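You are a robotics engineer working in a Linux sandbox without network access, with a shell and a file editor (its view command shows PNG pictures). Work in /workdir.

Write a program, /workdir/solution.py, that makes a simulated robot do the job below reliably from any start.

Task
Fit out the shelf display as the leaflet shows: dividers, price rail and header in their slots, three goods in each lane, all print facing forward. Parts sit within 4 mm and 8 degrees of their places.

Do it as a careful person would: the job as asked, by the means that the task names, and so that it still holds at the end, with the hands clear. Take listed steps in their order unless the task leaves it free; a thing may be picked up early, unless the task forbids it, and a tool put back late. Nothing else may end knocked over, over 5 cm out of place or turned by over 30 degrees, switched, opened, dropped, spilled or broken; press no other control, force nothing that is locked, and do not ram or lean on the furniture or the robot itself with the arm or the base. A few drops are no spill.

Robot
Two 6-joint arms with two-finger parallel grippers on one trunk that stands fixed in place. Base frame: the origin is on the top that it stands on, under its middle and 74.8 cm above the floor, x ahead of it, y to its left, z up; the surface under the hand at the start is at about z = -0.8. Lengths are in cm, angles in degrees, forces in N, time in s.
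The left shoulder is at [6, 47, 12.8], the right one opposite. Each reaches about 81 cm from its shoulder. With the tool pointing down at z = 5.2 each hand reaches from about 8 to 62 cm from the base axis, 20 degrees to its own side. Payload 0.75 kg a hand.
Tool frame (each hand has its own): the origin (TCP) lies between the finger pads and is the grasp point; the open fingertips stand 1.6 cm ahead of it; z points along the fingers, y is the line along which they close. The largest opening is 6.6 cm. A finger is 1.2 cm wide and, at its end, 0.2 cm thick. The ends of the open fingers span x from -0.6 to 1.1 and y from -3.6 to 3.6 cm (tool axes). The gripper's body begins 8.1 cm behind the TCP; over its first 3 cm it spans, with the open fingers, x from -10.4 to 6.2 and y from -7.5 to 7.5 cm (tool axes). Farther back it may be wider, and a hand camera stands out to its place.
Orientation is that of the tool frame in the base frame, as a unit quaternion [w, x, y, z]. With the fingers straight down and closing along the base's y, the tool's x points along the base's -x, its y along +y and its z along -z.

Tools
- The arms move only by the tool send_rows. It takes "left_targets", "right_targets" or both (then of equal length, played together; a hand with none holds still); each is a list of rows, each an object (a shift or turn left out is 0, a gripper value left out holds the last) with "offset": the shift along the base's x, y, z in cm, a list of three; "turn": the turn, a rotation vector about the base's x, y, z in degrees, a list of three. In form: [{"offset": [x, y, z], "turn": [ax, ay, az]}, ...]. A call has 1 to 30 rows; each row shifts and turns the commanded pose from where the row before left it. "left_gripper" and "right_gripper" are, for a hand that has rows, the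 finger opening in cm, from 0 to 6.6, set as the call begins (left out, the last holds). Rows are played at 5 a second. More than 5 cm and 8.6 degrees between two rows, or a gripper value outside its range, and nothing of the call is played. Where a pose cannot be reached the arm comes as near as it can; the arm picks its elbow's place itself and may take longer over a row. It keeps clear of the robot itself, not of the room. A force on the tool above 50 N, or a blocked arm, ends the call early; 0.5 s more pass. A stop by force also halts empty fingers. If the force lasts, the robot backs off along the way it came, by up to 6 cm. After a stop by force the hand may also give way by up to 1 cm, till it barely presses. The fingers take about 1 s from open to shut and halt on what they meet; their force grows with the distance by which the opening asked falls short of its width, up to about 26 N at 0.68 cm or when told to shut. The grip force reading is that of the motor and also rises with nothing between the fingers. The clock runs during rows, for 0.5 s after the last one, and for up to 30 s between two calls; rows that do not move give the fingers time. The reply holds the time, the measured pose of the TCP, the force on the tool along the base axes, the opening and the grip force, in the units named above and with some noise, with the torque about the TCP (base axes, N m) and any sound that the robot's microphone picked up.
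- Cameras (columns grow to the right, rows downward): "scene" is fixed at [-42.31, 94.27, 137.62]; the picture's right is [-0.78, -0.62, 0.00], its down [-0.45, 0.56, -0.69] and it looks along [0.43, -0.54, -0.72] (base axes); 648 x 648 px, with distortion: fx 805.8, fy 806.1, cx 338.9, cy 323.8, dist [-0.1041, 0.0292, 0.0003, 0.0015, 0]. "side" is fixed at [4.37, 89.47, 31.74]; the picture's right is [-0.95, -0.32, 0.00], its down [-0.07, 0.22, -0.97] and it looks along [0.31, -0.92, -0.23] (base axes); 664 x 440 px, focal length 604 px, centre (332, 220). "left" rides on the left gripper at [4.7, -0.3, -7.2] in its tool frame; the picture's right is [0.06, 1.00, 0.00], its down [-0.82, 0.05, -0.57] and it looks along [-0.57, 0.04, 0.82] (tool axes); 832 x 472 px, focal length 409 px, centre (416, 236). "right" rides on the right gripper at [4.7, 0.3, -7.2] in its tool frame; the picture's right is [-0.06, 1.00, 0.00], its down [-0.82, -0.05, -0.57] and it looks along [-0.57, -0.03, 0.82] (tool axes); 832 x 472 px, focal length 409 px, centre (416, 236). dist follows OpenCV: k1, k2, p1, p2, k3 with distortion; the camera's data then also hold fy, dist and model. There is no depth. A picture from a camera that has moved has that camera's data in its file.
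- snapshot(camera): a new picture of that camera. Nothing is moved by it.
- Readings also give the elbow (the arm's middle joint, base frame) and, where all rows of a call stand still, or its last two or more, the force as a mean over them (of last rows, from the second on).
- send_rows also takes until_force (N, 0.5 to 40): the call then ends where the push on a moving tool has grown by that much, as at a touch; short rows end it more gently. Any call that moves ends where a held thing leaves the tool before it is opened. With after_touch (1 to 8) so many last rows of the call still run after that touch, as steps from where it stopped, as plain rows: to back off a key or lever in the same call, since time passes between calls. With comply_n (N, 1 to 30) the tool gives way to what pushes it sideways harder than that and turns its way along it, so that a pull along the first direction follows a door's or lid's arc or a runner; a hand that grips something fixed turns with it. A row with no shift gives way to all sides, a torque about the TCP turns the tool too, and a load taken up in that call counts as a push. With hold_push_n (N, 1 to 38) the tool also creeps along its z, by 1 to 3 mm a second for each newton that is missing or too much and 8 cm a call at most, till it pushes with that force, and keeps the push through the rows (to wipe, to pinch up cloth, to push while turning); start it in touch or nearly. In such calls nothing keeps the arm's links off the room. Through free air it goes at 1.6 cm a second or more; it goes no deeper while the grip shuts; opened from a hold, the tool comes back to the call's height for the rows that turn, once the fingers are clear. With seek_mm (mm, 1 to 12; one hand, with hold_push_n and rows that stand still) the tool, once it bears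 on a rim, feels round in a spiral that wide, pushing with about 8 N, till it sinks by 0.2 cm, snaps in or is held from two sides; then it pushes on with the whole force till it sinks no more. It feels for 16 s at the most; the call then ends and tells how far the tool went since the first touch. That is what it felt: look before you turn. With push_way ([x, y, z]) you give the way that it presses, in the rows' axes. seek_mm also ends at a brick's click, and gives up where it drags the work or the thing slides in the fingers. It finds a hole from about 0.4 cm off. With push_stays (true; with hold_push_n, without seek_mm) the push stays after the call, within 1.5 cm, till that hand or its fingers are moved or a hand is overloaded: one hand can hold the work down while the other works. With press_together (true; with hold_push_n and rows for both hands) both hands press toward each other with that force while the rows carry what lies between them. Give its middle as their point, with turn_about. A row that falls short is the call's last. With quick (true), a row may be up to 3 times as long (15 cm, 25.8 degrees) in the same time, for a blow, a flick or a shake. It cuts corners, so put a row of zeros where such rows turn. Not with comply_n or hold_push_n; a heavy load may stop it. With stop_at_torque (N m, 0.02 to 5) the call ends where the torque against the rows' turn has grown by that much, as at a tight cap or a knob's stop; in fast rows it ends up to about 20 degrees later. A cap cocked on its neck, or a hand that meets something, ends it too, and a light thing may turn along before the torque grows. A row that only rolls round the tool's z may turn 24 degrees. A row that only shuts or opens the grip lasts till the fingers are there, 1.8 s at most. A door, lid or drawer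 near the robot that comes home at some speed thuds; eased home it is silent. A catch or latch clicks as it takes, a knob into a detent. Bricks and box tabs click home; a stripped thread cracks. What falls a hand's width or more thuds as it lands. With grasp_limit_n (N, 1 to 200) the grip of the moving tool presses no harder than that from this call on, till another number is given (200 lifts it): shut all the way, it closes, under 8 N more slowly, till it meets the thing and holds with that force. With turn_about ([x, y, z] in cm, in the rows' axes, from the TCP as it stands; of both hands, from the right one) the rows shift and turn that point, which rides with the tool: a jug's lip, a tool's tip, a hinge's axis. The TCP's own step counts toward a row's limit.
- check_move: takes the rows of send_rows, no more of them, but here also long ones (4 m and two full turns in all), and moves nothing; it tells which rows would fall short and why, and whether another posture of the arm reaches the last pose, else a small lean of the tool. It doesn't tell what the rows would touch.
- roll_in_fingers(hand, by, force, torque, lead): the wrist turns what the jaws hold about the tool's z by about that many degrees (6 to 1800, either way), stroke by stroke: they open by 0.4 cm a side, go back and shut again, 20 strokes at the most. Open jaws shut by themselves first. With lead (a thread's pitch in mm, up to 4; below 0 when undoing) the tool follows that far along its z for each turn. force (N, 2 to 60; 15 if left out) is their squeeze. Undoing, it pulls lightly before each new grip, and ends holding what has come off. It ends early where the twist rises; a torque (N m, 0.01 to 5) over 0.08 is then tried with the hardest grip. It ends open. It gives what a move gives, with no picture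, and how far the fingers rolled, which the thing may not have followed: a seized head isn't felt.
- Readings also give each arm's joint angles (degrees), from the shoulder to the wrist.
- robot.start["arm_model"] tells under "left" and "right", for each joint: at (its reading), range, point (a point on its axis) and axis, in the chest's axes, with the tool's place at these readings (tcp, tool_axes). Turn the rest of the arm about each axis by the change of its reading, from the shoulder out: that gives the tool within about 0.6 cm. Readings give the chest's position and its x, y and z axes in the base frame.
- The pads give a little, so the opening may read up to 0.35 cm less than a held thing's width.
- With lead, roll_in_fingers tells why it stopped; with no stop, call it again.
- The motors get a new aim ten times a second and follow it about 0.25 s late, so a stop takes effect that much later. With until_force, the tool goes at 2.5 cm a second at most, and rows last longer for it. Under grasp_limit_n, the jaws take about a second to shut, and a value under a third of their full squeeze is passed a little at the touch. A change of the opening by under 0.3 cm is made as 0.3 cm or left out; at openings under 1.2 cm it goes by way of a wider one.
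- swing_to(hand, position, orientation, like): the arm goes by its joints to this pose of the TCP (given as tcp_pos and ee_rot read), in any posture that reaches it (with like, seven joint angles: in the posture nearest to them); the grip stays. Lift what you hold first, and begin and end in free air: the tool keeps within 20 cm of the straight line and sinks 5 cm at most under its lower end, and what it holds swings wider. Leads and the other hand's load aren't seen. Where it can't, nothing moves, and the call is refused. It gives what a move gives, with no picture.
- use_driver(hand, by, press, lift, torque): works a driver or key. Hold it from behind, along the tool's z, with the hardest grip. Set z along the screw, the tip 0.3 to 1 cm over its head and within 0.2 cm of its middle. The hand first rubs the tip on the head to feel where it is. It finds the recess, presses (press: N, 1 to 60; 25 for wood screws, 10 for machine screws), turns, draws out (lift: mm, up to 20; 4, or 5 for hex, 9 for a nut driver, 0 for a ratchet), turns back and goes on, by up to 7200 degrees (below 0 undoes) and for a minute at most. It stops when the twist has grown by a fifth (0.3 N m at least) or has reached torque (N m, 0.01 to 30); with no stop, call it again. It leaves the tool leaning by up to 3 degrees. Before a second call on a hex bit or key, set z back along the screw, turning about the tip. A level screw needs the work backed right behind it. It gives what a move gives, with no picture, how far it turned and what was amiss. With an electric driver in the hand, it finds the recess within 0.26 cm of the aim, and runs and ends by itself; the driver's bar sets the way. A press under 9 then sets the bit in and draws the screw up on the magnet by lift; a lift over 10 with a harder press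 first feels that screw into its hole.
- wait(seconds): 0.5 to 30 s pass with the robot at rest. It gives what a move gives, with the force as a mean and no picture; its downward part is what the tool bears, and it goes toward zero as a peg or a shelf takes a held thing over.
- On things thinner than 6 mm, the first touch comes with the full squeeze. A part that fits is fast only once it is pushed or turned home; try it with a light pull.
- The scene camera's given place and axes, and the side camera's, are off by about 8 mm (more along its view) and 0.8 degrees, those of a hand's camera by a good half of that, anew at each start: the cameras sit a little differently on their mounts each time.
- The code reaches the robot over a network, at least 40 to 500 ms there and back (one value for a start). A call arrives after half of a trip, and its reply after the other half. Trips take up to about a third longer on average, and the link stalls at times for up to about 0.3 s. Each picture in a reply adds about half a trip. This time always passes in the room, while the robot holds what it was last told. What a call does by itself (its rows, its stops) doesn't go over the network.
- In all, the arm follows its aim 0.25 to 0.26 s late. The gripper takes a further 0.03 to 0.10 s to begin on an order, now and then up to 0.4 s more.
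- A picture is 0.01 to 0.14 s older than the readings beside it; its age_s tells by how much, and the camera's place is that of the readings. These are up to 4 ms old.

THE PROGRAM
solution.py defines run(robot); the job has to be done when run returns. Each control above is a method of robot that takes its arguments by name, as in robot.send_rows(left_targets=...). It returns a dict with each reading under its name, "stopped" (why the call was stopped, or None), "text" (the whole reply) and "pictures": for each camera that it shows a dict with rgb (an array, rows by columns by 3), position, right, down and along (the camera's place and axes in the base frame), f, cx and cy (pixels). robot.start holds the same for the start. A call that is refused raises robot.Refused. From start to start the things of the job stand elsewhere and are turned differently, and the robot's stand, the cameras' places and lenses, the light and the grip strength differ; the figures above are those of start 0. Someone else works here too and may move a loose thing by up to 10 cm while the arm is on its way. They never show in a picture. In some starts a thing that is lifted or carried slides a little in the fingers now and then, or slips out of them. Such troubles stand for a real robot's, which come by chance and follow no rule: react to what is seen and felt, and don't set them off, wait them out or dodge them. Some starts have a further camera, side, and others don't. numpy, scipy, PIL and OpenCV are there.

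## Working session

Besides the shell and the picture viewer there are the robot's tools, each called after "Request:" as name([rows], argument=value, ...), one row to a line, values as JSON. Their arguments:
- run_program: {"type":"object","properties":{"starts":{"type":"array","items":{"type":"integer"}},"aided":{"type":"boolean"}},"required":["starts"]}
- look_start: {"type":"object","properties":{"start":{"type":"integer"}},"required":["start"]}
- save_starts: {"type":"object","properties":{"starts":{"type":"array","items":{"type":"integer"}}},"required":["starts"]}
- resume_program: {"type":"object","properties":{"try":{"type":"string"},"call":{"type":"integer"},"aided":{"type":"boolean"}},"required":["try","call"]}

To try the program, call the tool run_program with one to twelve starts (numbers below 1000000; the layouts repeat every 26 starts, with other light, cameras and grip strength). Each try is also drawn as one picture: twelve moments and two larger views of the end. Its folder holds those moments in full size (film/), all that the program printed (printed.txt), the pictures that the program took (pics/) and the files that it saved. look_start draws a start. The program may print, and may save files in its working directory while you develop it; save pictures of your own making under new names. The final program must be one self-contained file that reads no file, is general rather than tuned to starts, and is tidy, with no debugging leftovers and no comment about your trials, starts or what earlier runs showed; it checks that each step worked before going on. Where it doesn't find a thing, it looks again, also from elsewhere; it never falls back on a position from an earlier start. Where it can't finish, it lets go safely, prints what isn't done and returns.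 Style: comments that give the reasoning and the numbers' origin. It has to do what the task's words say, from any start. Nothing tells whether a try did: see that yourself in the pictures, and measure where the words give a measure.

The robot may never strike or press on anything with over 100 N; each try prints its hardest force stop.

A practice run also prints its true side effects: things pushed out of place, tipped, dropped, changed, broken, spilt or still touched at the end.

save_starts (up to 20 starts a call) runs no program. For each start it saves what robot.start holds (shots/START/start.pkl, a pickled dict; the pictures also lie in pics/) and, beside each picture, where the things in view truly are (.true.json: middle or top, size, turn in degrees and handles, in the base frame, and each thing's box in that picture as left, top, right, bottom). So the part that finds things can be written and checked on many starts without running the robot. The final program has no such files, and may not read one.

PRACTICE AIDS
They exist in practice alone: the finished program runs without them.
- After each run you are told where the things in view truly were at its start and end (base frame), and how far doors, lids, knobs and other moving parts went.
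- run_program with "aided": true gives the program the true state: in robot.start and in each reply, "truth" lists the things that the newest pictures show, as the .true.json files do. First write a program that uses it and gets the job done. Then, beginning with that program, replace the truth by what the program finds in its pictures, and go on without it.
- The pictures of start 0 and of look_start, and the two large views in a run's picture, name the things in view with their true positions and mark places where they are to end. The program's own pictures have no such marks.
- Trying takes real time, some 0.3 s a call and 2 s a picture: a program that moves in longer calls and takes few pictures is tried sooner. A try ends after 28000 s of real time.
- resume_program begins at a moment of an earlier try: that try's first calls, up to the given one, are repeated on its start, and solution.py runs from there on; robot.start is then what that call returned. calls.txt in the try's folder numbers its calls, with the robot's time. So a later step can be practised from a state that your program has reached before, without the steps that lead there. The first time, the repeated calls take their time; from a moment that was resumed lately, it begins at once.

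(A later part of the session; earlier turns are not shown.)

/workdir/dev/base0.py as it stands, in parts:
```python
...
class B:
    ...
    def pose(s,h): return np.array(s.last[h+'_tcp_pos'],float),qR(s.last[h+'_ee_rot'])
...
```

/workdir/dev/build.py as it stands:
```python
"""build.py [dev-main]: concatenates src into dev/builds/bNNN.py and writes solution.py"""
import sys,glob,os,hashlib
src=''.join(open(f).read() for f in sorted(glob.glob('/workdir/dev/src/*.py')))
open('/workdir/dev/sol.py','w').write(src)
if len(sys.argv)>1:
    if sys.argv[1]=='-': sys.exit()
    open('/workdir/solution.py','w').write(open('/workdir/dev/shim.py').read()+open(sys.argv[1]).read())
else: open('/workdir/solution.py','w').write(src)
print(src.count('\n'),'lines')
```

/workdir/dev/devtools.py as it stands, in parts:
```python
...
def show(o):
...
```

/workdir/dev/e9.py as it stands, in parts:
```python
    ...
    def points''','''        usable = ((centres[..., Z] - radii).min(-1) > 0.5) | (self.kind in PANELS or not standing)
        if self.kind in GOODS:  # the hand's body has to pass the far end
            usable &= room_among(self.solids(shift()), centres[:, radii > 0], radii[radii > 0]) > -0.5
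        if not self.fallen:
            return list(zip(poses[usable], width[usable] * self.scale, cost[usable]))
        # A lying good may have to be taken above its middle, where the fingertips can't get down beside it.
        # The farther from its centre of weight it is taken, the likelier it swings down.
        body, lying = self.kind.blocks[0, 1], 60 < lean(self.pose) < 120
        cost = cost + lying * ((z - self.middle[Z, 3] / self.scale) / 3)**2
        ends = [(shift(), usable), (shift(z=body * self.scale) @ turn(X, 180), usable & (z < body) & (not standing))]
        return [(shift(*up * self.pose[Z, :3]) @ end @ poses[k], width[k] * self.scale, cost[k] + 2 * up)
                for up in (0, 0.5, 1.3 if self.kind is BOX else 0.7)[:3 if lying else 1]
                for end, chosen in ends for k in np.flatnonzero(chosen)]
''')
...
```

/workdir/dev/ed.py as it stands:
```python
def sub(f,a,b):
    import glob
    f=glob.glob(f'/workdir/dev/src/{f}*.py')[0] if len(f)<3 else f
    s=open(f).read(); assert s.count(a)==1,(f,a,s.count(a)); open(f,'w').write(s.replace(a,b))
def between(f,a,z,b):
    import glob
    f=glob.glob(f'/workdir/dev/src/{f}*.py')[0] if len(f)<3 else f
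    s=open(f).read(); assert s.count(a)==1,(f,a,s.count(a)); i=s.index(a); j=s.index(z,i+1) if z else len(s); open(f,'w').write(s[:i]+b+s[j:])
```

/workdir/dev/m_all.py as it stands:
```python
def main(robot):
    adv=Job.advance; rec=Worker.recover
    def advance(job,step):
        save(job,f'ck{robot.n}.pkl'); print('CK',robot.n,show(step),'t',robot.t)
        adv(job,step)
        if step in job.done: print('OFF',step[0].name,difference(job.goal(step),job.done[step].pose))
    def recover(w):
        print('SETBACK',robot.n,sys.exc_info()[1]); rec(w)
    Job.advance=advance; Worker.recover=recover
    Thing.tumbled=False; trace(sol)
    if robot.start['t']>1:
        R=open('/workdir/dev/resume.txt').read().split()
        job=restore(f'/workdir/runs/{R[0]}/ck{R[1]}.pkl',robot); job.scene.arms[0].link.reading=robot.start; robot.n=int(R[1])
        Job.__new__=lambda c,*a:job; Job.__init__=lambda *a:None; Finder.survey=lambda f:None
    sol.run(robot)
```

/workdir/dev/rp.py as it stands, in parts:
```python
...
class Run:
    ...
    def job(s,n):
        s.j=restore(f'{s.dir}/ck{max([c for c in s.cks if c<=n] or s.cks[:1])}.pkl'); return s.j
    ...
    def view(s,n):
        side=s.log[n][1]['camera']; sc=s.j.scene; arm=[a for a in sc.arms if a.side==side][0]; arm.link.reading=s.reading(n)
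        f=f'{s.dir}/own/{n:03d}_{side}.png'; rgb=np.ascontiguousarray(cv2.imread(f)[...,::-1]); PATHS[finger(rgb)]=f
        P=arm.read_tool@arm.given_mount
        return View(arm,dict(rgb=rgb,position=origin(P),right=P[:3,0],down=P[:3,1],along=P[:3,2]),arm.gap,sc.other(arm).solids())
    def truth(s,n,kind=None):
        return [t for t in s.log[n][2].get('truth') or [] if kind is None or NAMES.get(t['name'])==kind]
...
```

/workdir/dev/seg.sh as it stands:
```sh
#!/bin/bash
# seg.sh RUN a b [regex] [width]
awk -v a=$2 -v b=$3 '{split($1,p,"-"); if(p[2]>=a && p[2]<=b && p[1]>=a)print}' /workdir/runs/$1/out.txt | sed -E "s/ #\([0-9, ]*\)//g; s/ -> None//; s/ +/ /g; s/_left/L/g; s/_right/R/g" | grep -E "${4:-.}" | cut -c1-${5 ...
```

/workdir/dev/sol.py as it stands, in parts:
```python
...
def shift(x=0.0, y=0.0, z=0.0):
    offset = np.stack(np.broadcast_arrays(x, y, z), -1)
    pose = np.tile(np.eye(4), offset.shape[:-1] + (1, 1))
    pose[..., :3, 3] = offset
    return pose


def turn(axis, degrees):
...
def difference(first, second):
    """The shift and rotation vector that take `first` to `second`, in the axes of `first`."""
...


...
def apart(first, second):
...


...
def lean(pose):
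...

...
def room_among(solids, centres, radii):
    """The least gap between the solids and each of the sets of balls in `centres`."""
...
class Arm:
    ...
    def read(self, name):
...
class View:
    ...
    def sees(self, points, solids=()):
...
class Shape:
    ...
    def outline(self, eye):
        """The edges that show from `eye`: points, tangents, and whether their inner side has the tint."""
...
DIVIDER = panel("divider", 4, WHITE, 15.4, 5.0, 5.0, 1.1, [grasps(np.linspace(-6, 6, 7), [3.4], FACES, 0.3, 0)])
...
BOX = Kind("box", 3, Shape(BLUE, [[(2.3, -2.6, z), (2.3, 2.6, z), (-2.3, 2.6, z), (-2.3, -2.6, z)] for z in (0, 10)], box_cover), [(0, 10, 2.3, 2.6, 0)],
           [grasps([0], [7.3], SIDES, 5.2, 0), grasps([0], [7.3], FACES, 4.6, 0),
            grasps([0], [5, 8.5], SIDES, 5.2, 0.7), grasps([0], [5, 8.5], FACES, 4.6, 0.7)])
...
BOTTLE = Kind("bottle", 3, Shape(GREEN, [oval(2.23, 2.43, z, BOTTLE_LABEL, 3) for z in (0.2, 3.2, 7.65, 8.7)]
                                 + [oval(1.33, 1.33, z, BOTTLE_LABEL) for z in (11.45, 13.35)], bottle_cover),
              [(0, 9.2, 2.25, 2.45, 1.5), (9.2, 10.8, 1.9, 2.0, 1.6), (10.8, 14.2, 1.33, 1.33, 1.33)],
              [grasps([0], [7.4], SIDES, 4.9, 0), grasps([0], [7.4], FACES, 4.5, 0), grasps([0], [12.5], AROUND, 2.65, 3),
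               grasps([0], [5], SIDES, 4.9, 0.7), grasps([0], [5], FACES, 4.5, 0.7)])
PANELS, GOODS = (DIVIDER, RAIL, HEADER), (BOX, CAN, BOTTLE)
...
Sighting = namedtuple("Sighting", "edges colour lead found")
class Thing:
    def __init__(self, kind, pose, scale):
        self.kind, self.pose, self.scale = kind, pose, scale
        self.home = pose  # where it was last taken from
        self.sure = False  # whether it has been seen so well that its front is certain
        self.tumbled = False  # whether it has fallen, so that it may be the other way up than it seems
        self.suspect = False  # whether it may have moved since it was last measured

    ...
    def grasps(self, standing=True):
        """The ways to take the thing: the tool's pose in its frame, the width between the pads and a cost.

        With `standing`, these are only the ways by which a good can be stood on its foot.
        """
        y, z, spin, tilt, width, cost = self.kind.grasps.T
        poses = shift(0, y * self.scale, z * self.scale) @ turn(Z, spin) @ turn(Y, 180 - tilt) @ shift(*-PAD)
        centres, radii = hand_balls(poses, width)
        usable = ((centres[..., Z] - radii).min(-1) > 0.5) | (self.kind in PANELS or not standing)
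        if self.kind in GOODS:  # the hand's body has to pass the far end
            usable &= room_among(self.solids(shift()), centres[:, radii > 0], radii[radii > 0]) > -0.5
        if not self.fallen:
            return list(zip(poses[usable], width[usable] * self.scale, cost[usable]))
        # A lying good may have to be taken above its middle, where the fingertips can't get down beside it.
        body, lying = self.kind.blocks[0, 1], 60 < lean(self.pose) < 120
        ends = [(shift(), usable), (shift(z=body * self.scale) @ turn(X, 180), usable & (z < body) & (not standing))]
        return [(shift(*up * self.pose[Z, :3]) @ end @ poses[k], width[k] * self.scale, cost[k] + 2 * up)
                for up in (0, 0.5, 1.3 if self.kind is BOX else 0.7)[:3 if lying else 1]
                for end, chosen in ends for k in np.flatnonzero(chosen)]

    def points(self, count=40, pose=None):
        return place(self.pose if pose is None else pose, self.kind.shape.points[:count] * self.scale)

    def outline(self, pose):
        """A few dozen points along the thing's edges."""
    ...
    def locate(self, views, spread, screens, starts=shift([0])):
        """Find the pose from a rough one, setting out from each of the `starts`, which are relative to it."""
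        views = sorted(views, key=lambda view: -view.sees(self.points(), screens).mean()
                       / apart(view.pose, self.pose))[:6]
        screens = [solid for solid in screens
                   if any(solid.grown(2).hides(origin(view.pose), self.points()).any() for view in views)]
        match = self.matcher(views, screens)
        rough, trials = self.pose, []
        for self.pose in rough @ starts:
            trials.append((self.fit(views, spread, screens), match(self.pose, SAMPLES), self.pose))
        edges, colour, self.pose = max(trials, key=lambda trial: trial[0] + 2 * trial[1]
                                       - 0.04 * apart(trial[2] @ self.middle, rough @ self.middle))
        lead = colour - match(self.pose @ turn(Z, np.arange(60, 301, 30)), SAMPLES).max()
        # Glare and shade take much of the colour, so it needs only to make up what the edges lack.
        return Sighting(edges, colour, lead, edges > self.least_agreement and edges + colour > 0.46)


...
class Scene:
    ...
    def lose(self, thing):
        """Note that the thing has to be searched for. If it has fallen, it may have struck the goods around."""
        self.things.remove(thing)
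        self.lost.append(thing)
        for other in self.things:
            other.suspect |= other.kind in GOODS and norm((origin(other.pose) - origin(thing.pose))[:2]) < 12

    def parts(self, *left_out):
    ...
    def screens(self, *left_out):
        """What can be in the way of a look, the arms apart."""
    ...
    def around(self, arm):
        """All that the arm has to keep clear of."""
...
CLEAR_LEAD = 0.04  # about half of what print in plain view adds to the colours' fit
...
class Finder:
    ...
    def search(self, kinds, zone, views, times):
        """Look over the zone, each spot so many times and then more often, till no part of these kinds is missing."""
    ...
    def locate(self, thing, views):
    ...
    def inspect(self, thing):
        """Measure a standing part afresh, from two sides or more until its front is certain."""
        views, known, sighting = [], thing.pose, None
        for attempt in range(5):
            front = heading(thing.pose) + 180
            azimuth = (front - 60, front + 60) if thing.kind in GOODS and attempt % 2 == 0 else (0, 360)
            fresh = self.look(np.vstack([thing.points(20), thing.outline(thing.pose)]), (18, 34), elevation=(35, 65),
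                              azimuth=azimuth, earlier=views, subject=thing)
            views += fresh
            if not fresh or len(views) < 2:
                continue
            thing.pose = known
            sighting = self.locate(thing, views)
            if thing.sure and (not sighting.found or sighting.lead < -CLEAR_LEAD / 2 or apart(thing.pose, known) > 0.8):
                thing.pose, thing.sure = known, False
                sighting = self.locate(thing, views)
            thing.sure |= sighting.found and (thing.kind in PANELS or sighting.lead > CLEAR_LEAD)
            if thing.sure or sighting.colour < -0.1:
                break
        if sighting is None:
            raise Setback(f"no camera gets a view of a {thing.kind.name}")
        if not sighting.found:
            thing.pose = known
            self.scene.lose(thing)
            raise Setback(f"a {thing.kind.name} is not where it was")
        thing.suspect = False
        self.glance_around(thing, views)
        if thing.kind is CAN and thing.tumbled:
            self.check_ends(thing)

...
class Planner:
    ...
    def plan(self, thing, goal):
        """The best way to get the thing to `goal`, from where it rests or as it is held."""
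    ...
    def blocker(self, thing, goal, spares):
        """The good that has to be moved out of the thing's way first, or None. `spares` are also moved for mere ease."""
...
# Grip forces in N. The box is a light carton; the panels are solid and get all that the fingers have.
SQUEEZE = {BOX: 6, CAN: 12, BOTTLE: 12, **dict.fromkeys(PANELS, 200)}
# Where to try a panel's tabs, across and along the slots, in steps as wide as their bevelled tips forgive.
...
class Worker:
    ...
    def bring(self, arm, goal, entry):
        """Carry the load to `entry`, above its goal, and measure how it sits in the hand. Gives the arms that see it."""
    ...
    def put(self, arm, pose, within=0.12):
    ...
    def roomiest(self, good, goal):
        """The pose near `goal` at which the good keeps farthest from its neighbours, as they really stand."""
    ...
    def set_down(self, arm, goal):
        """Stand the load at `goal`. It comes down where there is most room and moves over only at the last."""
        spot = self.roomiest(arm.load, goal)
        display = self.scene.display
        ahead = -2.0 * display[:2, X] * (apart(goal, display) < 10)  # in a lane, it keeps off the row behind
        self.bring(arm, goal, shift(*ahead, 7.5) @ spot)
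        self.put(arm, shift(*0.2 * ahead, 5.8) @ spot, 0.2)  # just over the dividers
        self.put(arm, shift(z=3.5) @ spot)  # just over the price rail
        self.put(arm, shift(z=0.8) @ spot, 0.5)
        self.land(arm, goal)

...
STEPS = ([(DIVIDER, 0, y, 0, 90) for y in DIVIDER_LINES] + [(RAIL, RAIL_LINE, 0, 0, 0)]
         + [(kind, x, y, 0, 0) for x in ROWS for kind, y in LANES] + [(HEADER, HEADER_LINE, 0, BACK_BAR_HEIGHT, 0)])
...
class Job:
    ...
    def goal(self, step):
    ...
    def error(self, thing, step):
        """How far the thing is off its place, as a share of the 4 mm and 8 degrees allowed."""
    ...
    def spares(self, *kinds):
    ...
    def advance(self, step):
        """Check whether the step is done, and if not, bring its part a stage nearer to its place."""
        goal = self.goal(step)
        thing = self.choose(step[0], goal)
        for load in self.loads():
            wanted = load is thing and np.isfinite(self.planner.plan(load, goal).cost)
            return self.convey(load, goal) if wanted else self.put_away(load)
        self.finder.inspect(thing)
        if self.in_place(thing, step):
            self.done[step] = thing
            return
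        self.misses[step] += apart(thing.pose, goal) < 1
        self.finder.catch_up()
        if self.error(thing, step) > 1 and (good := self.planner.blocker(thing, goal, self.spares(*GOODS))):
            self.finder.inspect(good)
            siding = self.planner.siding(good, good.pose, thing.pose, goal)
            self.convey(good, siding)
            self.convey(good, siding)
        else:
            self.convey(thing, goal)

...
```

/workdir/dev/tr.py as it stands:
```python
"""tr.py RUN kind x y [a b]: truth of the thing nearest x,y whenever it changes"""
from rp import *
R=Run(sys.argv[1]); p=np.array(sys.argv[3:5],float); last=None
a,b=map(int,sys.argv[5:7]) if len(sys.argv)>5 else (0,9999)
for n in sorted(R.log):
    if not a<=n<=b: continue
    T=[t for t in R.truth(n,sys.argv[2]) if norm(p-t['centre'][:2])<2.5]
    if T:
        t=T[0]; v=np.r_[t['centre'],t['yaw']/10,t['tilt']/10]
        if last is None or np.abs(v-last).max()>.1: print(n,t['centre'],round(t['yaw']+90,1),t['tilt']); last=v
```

View /workdir/view/a.png

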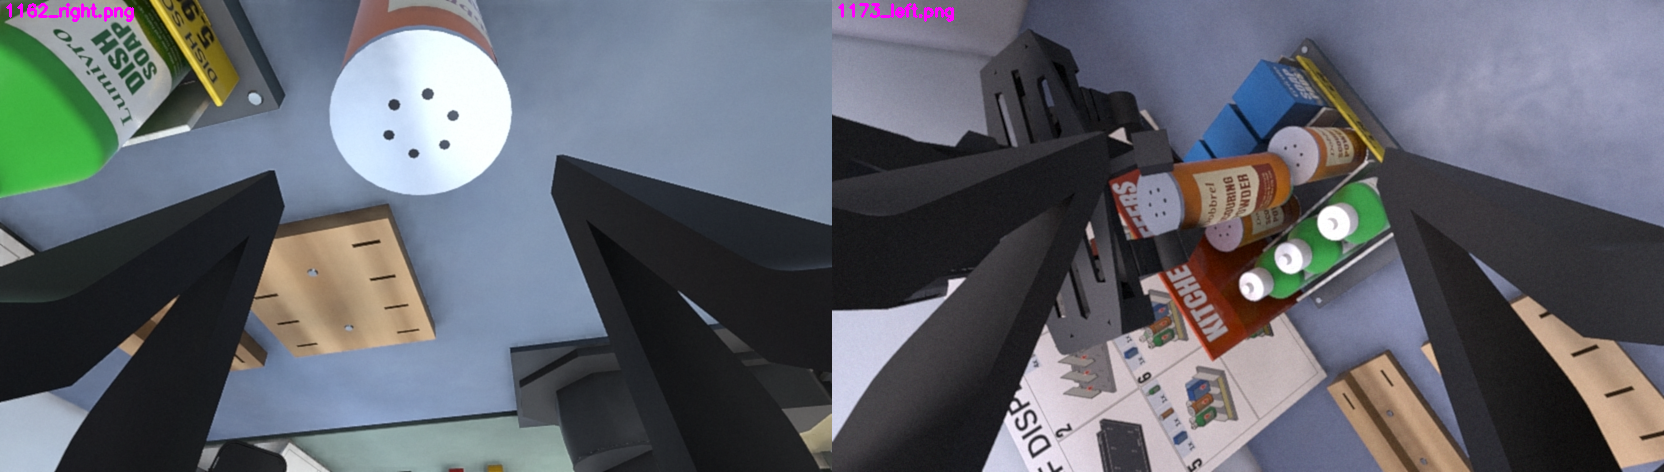

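```bash
cd /workdir/dev && grep -E "^SETBACK| (pick|set_down|nudge|inspect|review|check_ends|insert) " ../runs/030_start40/out.txt | awk '{split($1,p,"-"); if(p[2]>1080 && p[2]<1160 || p[2]>830 && p[2]<890)print}' | sed -E 's/ +/ /g; s/ -> None.*//' | cut -c1-120;  ./seg.sh 030_start40 1095 1135 'locate can<3[67]' 150; python3 tr.py 030_start40 can 36.7 -6.4 860 1130; python3 - <<'EOF'
import re,glob
for d in sorted(glob.glob('/workdir/runs/0[23][70]_*')):
    L=open(d+'/out.txt').read().split('\n'); o=[]; tot=0
    for i,l in enumerate(L):
        if ' measure_hold ' in l:
            k=1; e=[]
            while ' locate ' in L[i-k]: e.append(float(re.search(r'-> \[([-.\d]+)',L[i-k])[1])); nm=L[i-k].split()[2][:3]; k+=1
            tot+=1
            if e and max(e)<.33: o.append(f"{l.split()[0].split('-')[1]}{nm}{len(e)}:{max(e):.2f}")
    print(d[14:],tot,*o)
EOF
```

```text
 844-846 check_ends can<35.19 -34.42 -0.50 h109.7 l0.0>
 840-846 inspect can<35.21 -34.40 -0.40 h111.8 l0.0>
 846-856 pick can<35.19 -34.42 -0.50 h109.7 l0.0> [right,<0.19 0.11 11.27 h30.0 l170.0>,4.766,0.700]
 856-878 set_down right <37.15 -6.44 0.95 h1.0 l0.0>
 878-883 inspect can<37.15 -6.44 0.95 h1.0 l0.0>
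 883-887 inspect box<19.88 -29.63 -0.71 h91.2 l0.0>
1061-1088 insert left <45.59 -6.29 2.94 h1.0 l0.0>
1088-1095 review
1095-1100 inspect bottle<42.14 0.08 1.00 h2.9 l0.0>
1100-1104 inspect can<42.16 -6.19 1.16 h0.6 l0.0>
1104-1114 inspect can<37.04 -6.44 1.01 h1.4 l0.0>
1114-1119 inspect can<32.00 -6.54 1.06 h-1.1 l0.0>
1119-1131 inspect can<37.10 -6.45 1.04 h61.8 l0.0>
1131-1139 pick can<37.11 -6.42 1.02 h61.8 l0.0> [right,<0.04 -0.08 11.30 h-60.0 l160.0>,4.766,0.700]
1139-1153 set_down right <19.41 2.04 -0.64 h94.9 l0.0>
1153-1158 inspect can<19.41 2.04 -0.64 h94.9 l0.0>
1095-1095 locate can<37.04 -6.44 1.01 h1.4 l0.0> [1092R,1094R] [35] -> [0.421,-0.022,0.005,False] <37.07 -6.36 1.01 h1.5 l0.0> 
1104-1104 locate can<37.04 -6.44 1.01 h1.4 l0.0> [1102R,1104R] [35] -> [0.497,0.077,-0.017,True] <37.12 -6.36 1.04 h1.5 l0.0> 
1108-1108 locate can<37.04 -6.44 1.01 h1.4 l0.0> [1106R,1108R] [35] -> [0.537,0.064,-0.047,True] <37.06 -6.40 1.07 h3.1 l0.0> 
1108-1108 locate can<37.04 -6.44 1.01 h1.4 l0.0> [1106R,1108R] [35] -> [0.551,0.096,0.005,True] <37.07 -6.40 1.07 h121.8 l0.0> (0.5s)
1110-1110 locate can<37.04 -6.44 1.01 h1.4 l0.0> [1106R,1108R,1110R] [35] -> [0.508,0.099,-0.018,True] <37.09 -6.44 1.03 h120.8 l0.0> (0.7s)
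1112-1112 locate can<37.04 -6.44 1.01 h1.4 l0.0> [1106R,1108R,1110R,1112R] [35] -> [0.476,0.121,0.034,True] <37.11 -6.45 1.02 h62.1 l0.0> (0.9s)
1114-1114 locate can<37.04 -6.44 1.01 h1.4 l0.0> [1106R,1108R,1110R,1112R,1114R] [35] -> [0.483,0.112,0.034,True] <37.10 -6.45 1.04 h61.8 l0.0> (1.0s)
1119-1119 locate can<37.10 -6.45 1.04 h61.8 l0.0> [1116R,1119R] [35] -> [0.592,0.062,-0.012,True] <37.02 -6.46 1.06 h61.9 l0.0> 
1126-1126 locate can<37.10 -6.45 1.04 h61.8 l0.0> [1121R,1126R] [35] -> [0.559,0.086,0.012,True] <37.06 -6.44 1.00 h120.8 l0.0> 
1129-1129 locate can<37.10 -6.45 1.04 h61.8 l0.0> [1121R,1126R,1129R] [35] -> [0.508,0.106,0.024,True] <37.10 -6.44 1.01 h62.5 l0.0> (0.6s)
1131-1131 locate can<37.10 -6.45 1.04 h61.8 l0.0> [1121R,1126R,1129R,1131R] [35] -> [0.508,0.096,0.054,True] <37.11 -6.42 1.02 h61.8 l0.0> (0.9s)
860 [34.4, -6.6, 13.8] 2.0 1
865 [35.8, -6.4, 12.7] 2.0 1
867 [36.2, -6.5, 10.4] 2.0 0
868 [36.2, -6.5, 10.2] 2.0 1
869 [36.3, -6.4, 10.3] 2.0 1
870 [36.5, -6.3, 10.7] 2.0 0
871 [36.3, -6.5, 10.3] 2.0 1
872 [36.4, -6.3, 7.6] 2.0 0
873 [36.7, -6.2, 7.4] 2.0 0
874 [36.7, -6.5, 7.2] 2.0 1
875 [36.9, -6.3, 7.3] 2.0 0
876 [36.7, -6.4, 7.0] 2.0 1
027_start42 22
027_start43 57 458box3:0.33
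027_start44 30
027_start45 40 435box3:0.32
027_start46 38
027_start47 35
027_start48 41
027_start50 51
027_start51 37 545bot3:0.32
030_start29 26
030_start31 31
030_start34 43 628box3:0.04
030_start37 47
030_start40 50 671can3:0.24 678can3:0.23 682can3:0.22 1174can3:0.29
030_start44 36
030_start49 29
030_start52 37 558bot3:0.18
```

```bash
cd /workdir/dev && cat > e11.py <<'EOF'
from ed import *
sub('k','CAN: 12, BOTTLE: 12,','CAN: 18, BOTTLE: 18,')
sub('f','''        self.tumbled = False  #''','''        self.placed = False  # whether it has been seen right in its place, where the next row will hide its print
        self.tumbled = False  #''')
sub('f','''        return Sighting(edges, colour, lead, edges > self.least_agreement and edges + colour > 0.46)
''','''        found = edges > self.least_agreement and edges + colour > (0.25 if self.placed else 0.46)
        return Sighting(edges, colour, lead, found)
''')
sub('i','''            if thing.sure and (not sighting.found or sighting.lead < -CLEAR_LEAD / 2 or apart(thing.pose, known) > 0.8):
                thing.pose, thing.sure = known, False
''','''            doubtful = not thing.placed and (not sighting.found or sighting.lead < -CLEAR_LEAD / 2)
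            if thing.sure and (doubtful or apart(thing.pose, known) > 0.8):
                thing.pose, thing.sure, thing.placed = known, False, False
''')
sub('i','            if thing.sure or sighting.colour < -0.1:','            if thing.sure and sighting.found or sighting.colour < -0.1:')
sub('l','''            self.done[step] = thing
''','''            self.done[step], thing.placed = thing, True
''')
sub('g','''it may have struck the goods around."""''','''it may have struck others around.

        The dividers are left out: they sit deep between the goods, and at worst lean as far as their slots allow.
        """''')
sub('g','other.kind in GOODS and norm','other.kind is not DIVIDER and norm')
between('f','''        body, lying = self.kind.blocks''','''
    def points''','''        # The farther from its centre of weight it is taken, the likelier it swings down.
        body, lying = self.kind.blocks[0, 1], 60 < lean(self.pose) < 120
        ends = [(shift(), z, usable), (shift(z=body * self.scale) @ turn(X, 180), body - z, usable & (z < body) & (not standing))]
        return [(shift(*up * self.pose[Z, :3]) @ end @ poses[k], width[k] * self.scale, 2 * up + ((height[k] - 5.5) / 2)**2)
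                for up in (0, 0.5, 1.3 if self.kind is BOX else 0.7)[:3 if lying else 1]
                for end, height, chosen in ends for k in np.flatnonzero(chosen)]
''')
between('k','''        spot = self.roomiest(arm.load, goal)''','''        self.put(arm, shift(z=3.5)''','''        scene, good = self.scene, arm.load
        spot, ahead = self.roomiest(good, goal), -2.0 * scene.display[:2, X] * (apart(goal, scene.display) < 10)
        # Until its hold has been measured, it keeps ahead of the row behind it, or above a row on either side.
        entry = shift(*ahead, 7.5) @ spot
        if room_among(scene.parts(good), good.outline(entry), 0) < 0.3:
            ahead, entry = 0 * ahead, shift(z=good.kind.height * good.scale + 1) @ spot
        self.bring(arm, goal, entry)
        self.put(arm, shift(*0.2 * ahead, 5.8) @ spot, 0.2)  # just over the dividers
''')
EOF
PYTHONPATH=. python3 e11.py; sed -i 's/Thing.tumbled=False;/Thing.placed=False;/' m_all.py; python3 build.py -; python3 - <<'EOF'
from rp import *
Thing.placed=False
R=Run('030_start40'); j=R.job(9999); S=j.scene
for i,st in enumerate(STEPS): 
    if st not in j.done: t=j.spares(st[0])[0]; t.pose=j.goal(st); j.done[st]=t
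rail=j.done[STEPS[4]]; g=j.goal(STEPS[4]); rail.placed=True
N=[n for n in sorted(R.log) if n>1400 and R.log[n][0]=='snapshot']; V=[R.view(n) for n in N]
V=[v for v in V if v.sees(rail.points(),S.screens(rail)).mean()>.5]
for k in range(len(V)-1):
    rail.pose=g; print(show(j.finder.locate(rail,V[k:k+2])),difference(g,rail.pose).round(2),j.error(rail,STEPS[4]))
print(show(j.planner.plan(rail,g)),show(j.planner.blocker(rail,g,[])))
EOF
```

```text
[0.569,0.194,0.000,True] [-0.64 -0.14 -0.03  0.02 -2.22  0.1 ] 1.6473434740049357
[0.671,0.272,0.000,True] [-0.56 -0.11 -0.01 -0.05 -2.82 -0.23] 1.428256154233848
[0.570,-0.060,-0.000,True] [-0.66 -0.1  -0.08 -0.02 -0.87 -0.14] 1.6811029249624758
[0.537,-0.216,-0.000,True] [-0.95  0.26  0.29  0.03  1.62 -0.19] 2.4840290370799867
[0.529,0.151,-0.000,True] [-0.93 -1.23  0.03  0.    0.42 -0.2 ] 3.854846983938605
[0.547,0.155,0.000,True] [-0.81 -0.99 -0.07  0.04 -0.42 -0.18] 3.1944613398180732
[inf,[left,<0.00 -8.04 1.34 h90.0 l90.0>,0.298,2.151],None,None] bottle<31.87 0.12 0.97 h3.5 l0.0>
```

```bash
cd /workdir/dev && ./seg.sh 030_start52 738 753 'locate|put|look|come_over|take|nudge' 160 | tail -12; python3 tx.py 030_start52 743 | cut -c1-250; python3 tr.py 030_start52 box 34.5 -6 740 760; ./seg.sh 030_start37 895 930 'plan|!!|take|put|come_over' 200 | tail -12; ./seg.sh 027_start43 295 320 'locate|fit|!!|take|put|come_over' 170 | grep -v "convey\|advance" | tail -14
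```

```text
 738-740 come_over right <32.28 -5.57 8.94 h2.8 l170.1> 
 741-749 look left [17,36] -> [749L] (0.6s)
 750-750 locate box<32.12 -5.76 7.95 h2.7 l0.4> [749L,750R] [35] -> [0.722,0.373,0.193,True] <32.21 -5.76 7.93 h2.7 l0.2> 
 750-750 locate box<32.12 -5.76 7.95 h2.7 l0.4> [749L,750R] [35] -> [0.718,0.377,0.190,True] <32.18 -5.77 7.93 h2.9 l0.4> 
 750-750 locate box<32.12 -5.76 7.95 h2.7 l0.4> [749L,750R] [35] -> [0.719,0.374,0.190,True] <32.22 -5.77 7.91 h2.8 l0.2> 
 750-751 put right <33.70 -5.51 6.66 h2.8 l0.0> 0.200 
 751-752 put right <34.10 -5.49 4.36 h2.8 l0.0> -> !! Setback('something holds the right hand up') 
743 ['left hand out of reach, approached as far as the arm can: row 9 (row 9: the arm would meet the other arm; short by 1.0 cm and 2.0 degrees)', "left joints allow a turn about the tool's z of: [190.0, 0.0]"]
    left [ -75.46   18.05   45.89    0.89   80.6  -115.35] elbow corners(bench) [-29.55  38.69  45.8  -27.45  27.5   42.02] base [ 2.69 38.44 45.03] bench <34.08 1.22 -0.77 h2.8 l0.0>
740 [32.4, -6.2, 21.5] 3.0 1
741 [32.5, -6.2, 13.0] 2.0 0
751 [33.9, -6.0, 11.8] 2.0 0
752 [34.2, -5.4, 10.8] 3.0 4
753 [34.3, -5.3, 10.8] 3.0 4
754 [34.2, -5.4, 14.7] 3.0 4
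755 [34.3, -5.5, 21.8] 3.0 4
758 [32.3, -6.1, 22.1] 3.0 3
759 [32.5, -5.9, 13.7] 3.0 3
 911-911 plan bottle<15.44 -1.52 -0.25 h-30.4 l0.0> <30.75 9.69 1.41 h12.2 l0.0> -> [2.073,[left,<0.35 0.00 8.16 h0.0 l180.0>,4.941,0.000],None,None] 
 915-915 plan bottle<15.42 -1.51 -0.19 h-30.2 l0.0> <30.75 9.69 1.41 h12.2 l0.0> -> [2.072,[left,<0.35 0.00 8.16 h0.0 l180.0>,4.941,0.000],None,None] 
 915-915 plan bottle<15.42 -1.51 -0.19 h-30.2 l0.0> <30.75 9.69 1.41 h12.2 l0.0> -> [2.072,[left,<0.35 0.00 8.16 h0.0 l180.0>,4.941,0.000],None,None] 
 916-918 come_over left <15.73 -1.69 7.98 h-74.9 l180.0> -> !! Setback('the left arm finds no free way') (20.1s)
 915-918 take bottle<15.42 -1.51 -0.19 h-30.2 l0.0> [left,<0.35 0.00 8.16 h0.0 l180.0>,4.941,0.000] -> !! Setback('the left arm finds no free way') (20.1s)
 915-918 pick bottle<15.42 -1.51 -0.19 h-30.2 l0.0> [left,<0.35 0.00 8.16 h0.0 l180.0>,4.941,0.000] -> !! Setback('the left arm finds no free way') (20.1s)
 915-918 convey bottle<15.42 -1.51 -0.19 h-30.2 l0.0> <30.75 9.69 1.41 h12.2 l0.0> -> !! Setback('the left arm finds no free way') (20.2s)
 911-918 advance [bottle,0.000,6.600,0,0] -> !! Setback('the left arm finds no free way') (20.9s)
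 919-919 plan bottle<35.01 -39.60 -0.20 h114.1 l0.0> <30.75 9.69 1.41 h12.2 l0.0> -> [7.318,[right,<-0.22 0.00 8.21 h180.0 l170.0>,4.941,0.000],<10.66 9.34 -0.21 h-162.5 l0.0>,[left,<-0.65 0.00 7.89 h
 919-919 plan bottle<15.42 -1.51 -0.19 h-30.2 l0.0> <30.75 9.69 1.41 h12.2 l0.0> -> [2.220,[left,<-0.35 0.00 8.16 h0.0 l180.0>,4.941,0.000],None,None] 
 928-928 plan bottle<15.48 -1.51 -0.21 h-30.3 l0.0> <30.75 9.69 1.41 h12.2 l0.0> -> [2.205,[left,<-0.35 0.00 8.16 h0.0 l180.0>,4.941,0.000],None,None] 
 928-928 plan bottle<15.48 -1.51 -0.21 h-30.3 l0.0> <30.75 9.69 1.41 h12.2 l0.0> -> [2.205,[left,<-0.35 0.00 8.16 h0.0 l180.0>,4.941,0.000],None,None] 
 297-297 locate price rail<25.24 -7.76 2.08 h-12.3 l5.7> [296L,297R] [35] -> [0.548,0.228,0.000,True] <25.59 -6.49 2.16 h-12.9 l3.4> 
 297-297 locate price rail<25.24 -7.76 2.08 h-12.3 l5.7> [296L,297R] [35] -> [0.575,0.228,0.000,True] <25.63 -6.32 2.19 h-12.8 l2.3> 
 297-297 locate price rail<25.24 -7.76 2.08 h-12.3 l5.7> [296L,297R] [35] -> [0.559,0.187,0.000,True] <25.31 -7.73 2.20 h-12.8 l1.8> 
 300-300 locate price rail<25.50 -6.45 3.46 h-12.4 l3.2> [299L,300R] [35] -> [0.503,0.124,0.000,True] <25.75 -5.32 3.47 h-12.5 l3.0> 
 300-300 locate price rail<25.50 -6.45 3.46 h-12.4 l3.2> [299L,300R] [35] -> [0.515,0.164,0.000,True] <25.77 -5.22 3.47 h-12.5 l2.6> 
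 300-300 locate price rail<25.50 -6.45 3.46 h-12.4 l3.2> [299L,300R] [35] -> [0.496,0.147,0.000,True] <25.56 -6.17 3.50 h-12.3 l1.4> 
 300-301 put right <24.24 -10.36 2.97 h-13.0 l0.0> 0.200 
 301-304 put right <24.68 -10.46 2.72 h-13.0 l0.0> 0.080 -> !! Setback('something holds the right hand up') 
 316-316 locate price rail<30.81 -0.74 18.54 h10.5 l8.4> [312R,316L] [35] -> [0.380,0.249,0.000,True] <31.08 -2.09 18.37 h10.5 l8.3> 
 316-316 locate price rail<30.81 -0.74 18.54 h10.5 l8.4> [312R,316L] [35] -> [0.383,0.251,0.000,True] <31.08 -2.12 18.36 h10.5 l8.0> 
 316-316 locate price rail<30.81 -0.74 18.54 h10.5 l8.4> [312R,316L] [35] -> [0.346,0.173,0.000,True] <30.81 -0.64 18.66 h10.5 l8.5> 
 318-318 fit price rail<31.08 -2.09 18.37 h10.5 l8.3> [318L] [35] -> 0.271 <31.09 -2.08 18.38 h10.5 l8.3> 
 317-318 last_look left price rail<31.08 -2.09 18.37 h10.5 l8.3> -> !! Setback('a price rail has moved') 
 307-318 hand_over price rail<24.69 -10.22 16.87 h-13.6 l0.4> [21.552,[right,<0.00 -5.59 2.44 h-93.7 l176.5>,0.288,0.000],<30.90 -0.75 18.69 h10.6 l8.5>,[left,<0.00 6.91 
```

```bash
cd /workdir/dev && ./seg.sh 027_start43 225 345 'locate price|fit price|take|insert|hand_over|press_home' 140 | sed 's/price rail//' | awk 'NR>3' | head -40; python3 - <<'EOF'
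from rp import *
R=Run('027_start43'); last=None
for n in range(268,308):
    T=[(t['centre'],round(t['yaw']+90),t['tilt']) for t in R.truth(n,'price rail')]
    if T and T!=last: print(n,*T,end='; '); last=T
EOF
```

```text
 251-259 take <45.92 14.43 1.40 h-12.9 l2.0> [left,<0.00 7.10 1.81 h90.0 l130.0>,0.288,1.210] 
 268-268 locate <28.56 -10.98 21.07 h-10.0 l17.1> [265L,268R] [35] -> [0.715,0.527,0.000,True] <28.58 -10.66 20.66 h-9.9 l20.0> 
 268-268 locate <28.56 -10.98 21.07 h-10.0 l17.1> [265L,268R] [35] -> [0.699,0.529,0.000,True] <28.56 -10.76 20.63 h-10.0 l20.5> 
 268-268 locate <28.56 -10.98 21.07 h-10.0 l17.1> [265L,268R] [35] -> [0.702,0.529,0.000,True] <28.56 -10.76 20.63 h-10.1 l20.5> 
 270-270 fit <28.58 -10.66 20.66 h-9.9 l20.0> [270R] [35] -> 0.816 <28.61 -10.66 20.66 h-9.9 l20.0> 
 261-276 hand_over <45.88 14.34 16.35 h-13.0 l1.2> [7.214,[left,<0.00 7.13 1.69 h90.0 l130.1>,0.288,1.210],<28.70 -11.15 20.64 h-9
 285-285 locate <24.05 -10.30 3.99 h-13.0 l0.1> [284L,285R] [35] -> [0.638,0.385,-0.000,True] <24.08 -10.23 3.97 h-13.1 l0.5> 
 285-285 locate <24.05 -10.30 3.99 h-13.0 l0.1> [284L,285R] [35] -> [0.642,0.382,0.000,True] <24.07 -10.30 3.98 h-13.1 l0.7> 
 285-285 locate <24.05 -10.30 3.99 h-13.0 l0.1> [284L,285R] [35] -> [0.647,0.384,0.000,True] <24.07 -10.29 3.96 h-13.1 l0.4> 
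 291-291 locate <24.73 -10.32 1.49 h-13.2 l0.5> [290L,291R] [35] -> [0.649,0.148,0.000,True] <25.04 -9.07 1.47 h-13.1 l0.3> 
 291-291 locate <24.73 -10.32 1.49 h-13.2 l0.5> [290L,291R] [35] -> [0.648,0.150,0.000,True] <25.05 -9.07 1.50 h-13.2 l0.3> 
 291-291 locate <24.73 -10.32 1.49 h-13.2 l0.5> [290L,291R] [35] -> [0.545,0.127,0.000,True] <24.84 -10.00 1.55 h-13.1 l1.1> 
 294-294 locate <25.00 -9.02 1.63 h-12.8 l3.1> [293L,294R] [35] -> [0.623,0.195,-0.000,True] <25.31 -7.77 1.50 h-13.1 l2.2> 
 294-294 locate <25.00 -9.02 1.63 h-12.8 l3.1> [293L,294R] [35] -> [0.641,0.206,0.000,True] <25.31 -7.79 1.60 h-13.0 l0.7> 
 294-294 locate <25.00 -9.02 1.63 h-12.8 l3.1> [293L,294R] [35] -> [0.611,0.182,0.000,True] <25.05 -8.96 1.75 h-12.9 l1.7> 
 297-297 locate <25.24 -7.76 2.08 h-12.3 l5.7> [296L,297R] [35] -> [0.548,0.228,0.000,True] <25.59 -6.49 2.16 h-12.9 l3.4> 
 297-297 locate <25.24 -7.76 2.08 h-12.3 l5.7> [296L,297R] [35] -> [0.575,0.228,0.000,True] <25.63 -6.32 2.19 h-12.8 l2.3> 
 297-297 locate <25.24 -7.76 2.08 h-12.3 l5.7> [296L,297R] [35] -> [0.559,0.187,0.000,True] <25.31 -7.73 2.20 h-12.8 l1.8> 
 288-297 press_home right <24.68 -10.46 1.32 h-13.0 l0.0> [left,right] -> False (1.1s)
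 300-300 locate <25.50 -6.45 3.46 h-12.4 l3.2> [299L,300R] [35] -> [0.503,0.124,0.000,True] <25.75 -5.32 3.47 h-12.5 l3.0> 
 300-300 locate <25.50 -6.45 3.46 h-12.4 l3.2> [299L,300R] [35] -> [0.515,0.164,0.000,True] <25.77 -5.22 3.47 h-12.5 l2.6> 
 300-300 locate <25.50 -6.45 3.46 h-12.4 l3.2> [299L,300R] [35] -> [0.496,0.147,0.000,True] <25.56 -6.17 3.50 h-12.3 l1.4> 
 276-304 insert right <24.68 -10.46 1.32 h-13.0 l0.0> -> !! Setback('something holds the right hand up') (2.2s)
 316-316 locate <30.81 -0.74 18.54 h10.5 l8.4> [312R,316L] [35] -> [0.380,0.249,0.000,True] <31.08 -2.09 18.37 h10.5 l8.3> 
 316-316 locate <30.81 -0.74 18.54 h10.5 l8.4> [312R,316L] [35] -> [0.383,0.251,0.000,True] <31.08 -2.12 18.36 h10.5 l8.0> 
 316-316 locate <30.81 -0.74 18.54 h10.5 l8.4> [312R,316L] [35] -> [0.346,0.173,0.000,True] <30.81 -0.64 18.66 h10.5 l8.5> 
 318-318 fit <31.08 -2.09 18.37 h10.5 l8.3> [318L] [35] -> 0.271 <31.09 -2.08 18.38 h10.5 l8.3> 
 307-318 hand_over <24.69 -10.22 16.87 h-13.6 l0.4> [21.552,[right,<0.00 -5.59 2.44 h-93.7 l176.5>,0.288,0.000],<30.90 -0.75 18.69
 324-324 locate <35.74 -0.36 21.59 h-11.4 l12.8> [322R,324L] [35] -> [0.414,0.382,-0.000,True] <35.41 -2.03 21.08 h-11.5 l12.5> 
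 324-324 locate <35.74 -0.36 21.59 h-11.4 l12.8> [322R,324L] [35] -> [0.379,0.306,0.000,True] <35.55 -1.34 21.24 h-11.4 l12.3> 
 324-324 locate <35.74 -0.36 21.59 h-11.4 l12.8> [322R,324L] [35] -> [0.373,0.268,0.000,True] <35.77 -0.25 21.51 h-11.4 l12.8> 
 327-327 fit <35.41 -2.03 21.08 h-11.5 l12.5> [327L] [35] -> 0.502 <35.38 -2.16 21.05 h-11.4 l12.5> 
 319-333 hand_over <31.08 -2.09 18.37 h10.5 l8.3> [13.569,[right,<-0.02 -4.21 2.39 h-91.7 l176.4>,0.288,0.000],<35.74 -0.22 21.62 
 340-340 locate <22.53 -17.87 23.69 h-3.6 l7.6> [336L,340R] [35] -> [0.703,0.614,0.000,True] <22.39 -19.66 22.97 h-3.6 l10.2> 
 340-340 locate <22.53 -17.87 23.69 h-3.6 l7.6> [336L,340R] [35] -> [0.712,0.639,0.000,True] <22.41 -19.64 23.04 h-3.7 l10.8> 
 340-340 locate <22.53 -17.87 23.69 h-3.6 l7.6> [336L,340R] [35] -> [0.523,0.496,0.000,True] <22.52 -17.59 23.39 h-3.7 l10.7> 
 342-342 fit <22.39 -19.66 22.97 h-3.6 l10.2> [342R] [35] -> 0.799 <22.36 -19.64 22.97 h-3.6 l10.2> 
268 ([28.4, -10.7, 21.5], -10, 20); 278 ([23.9, -10.1, 18.2], -13, 1); 279 ([23.9, -10.1, 4.7], -13, 1); 286 ([24.0, -10.1, 3.7], -13, 0); 287 ([24.5, -10.3, 3.4], -13, 0); 288 ([24.5, -10.2, 2.4], -13, 1); 289 ([24.5, -10.2, 2.2], -13, 0); 292 ([24.5, -10.2, 2.3], -13, 1); 295 ([24.5, -10.2, 2.7], -13, 3); 298 ([24.4, -10.2, 4.0], -12, 3); 301 ([22.9, -15.1, 3.9], -13, 0); 302 ([23.3, -15.0, 3.9], -13, 0); 304 ([23.3, -15.1, 3.9], -13, 0); 305 ([23.3, -15.1, 3.8], -13, 0); 306 ([23.3, -15.1, 7.7], -14, 0); 307 ([23.3, -15.1, 17.7], -14, 1); 
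```

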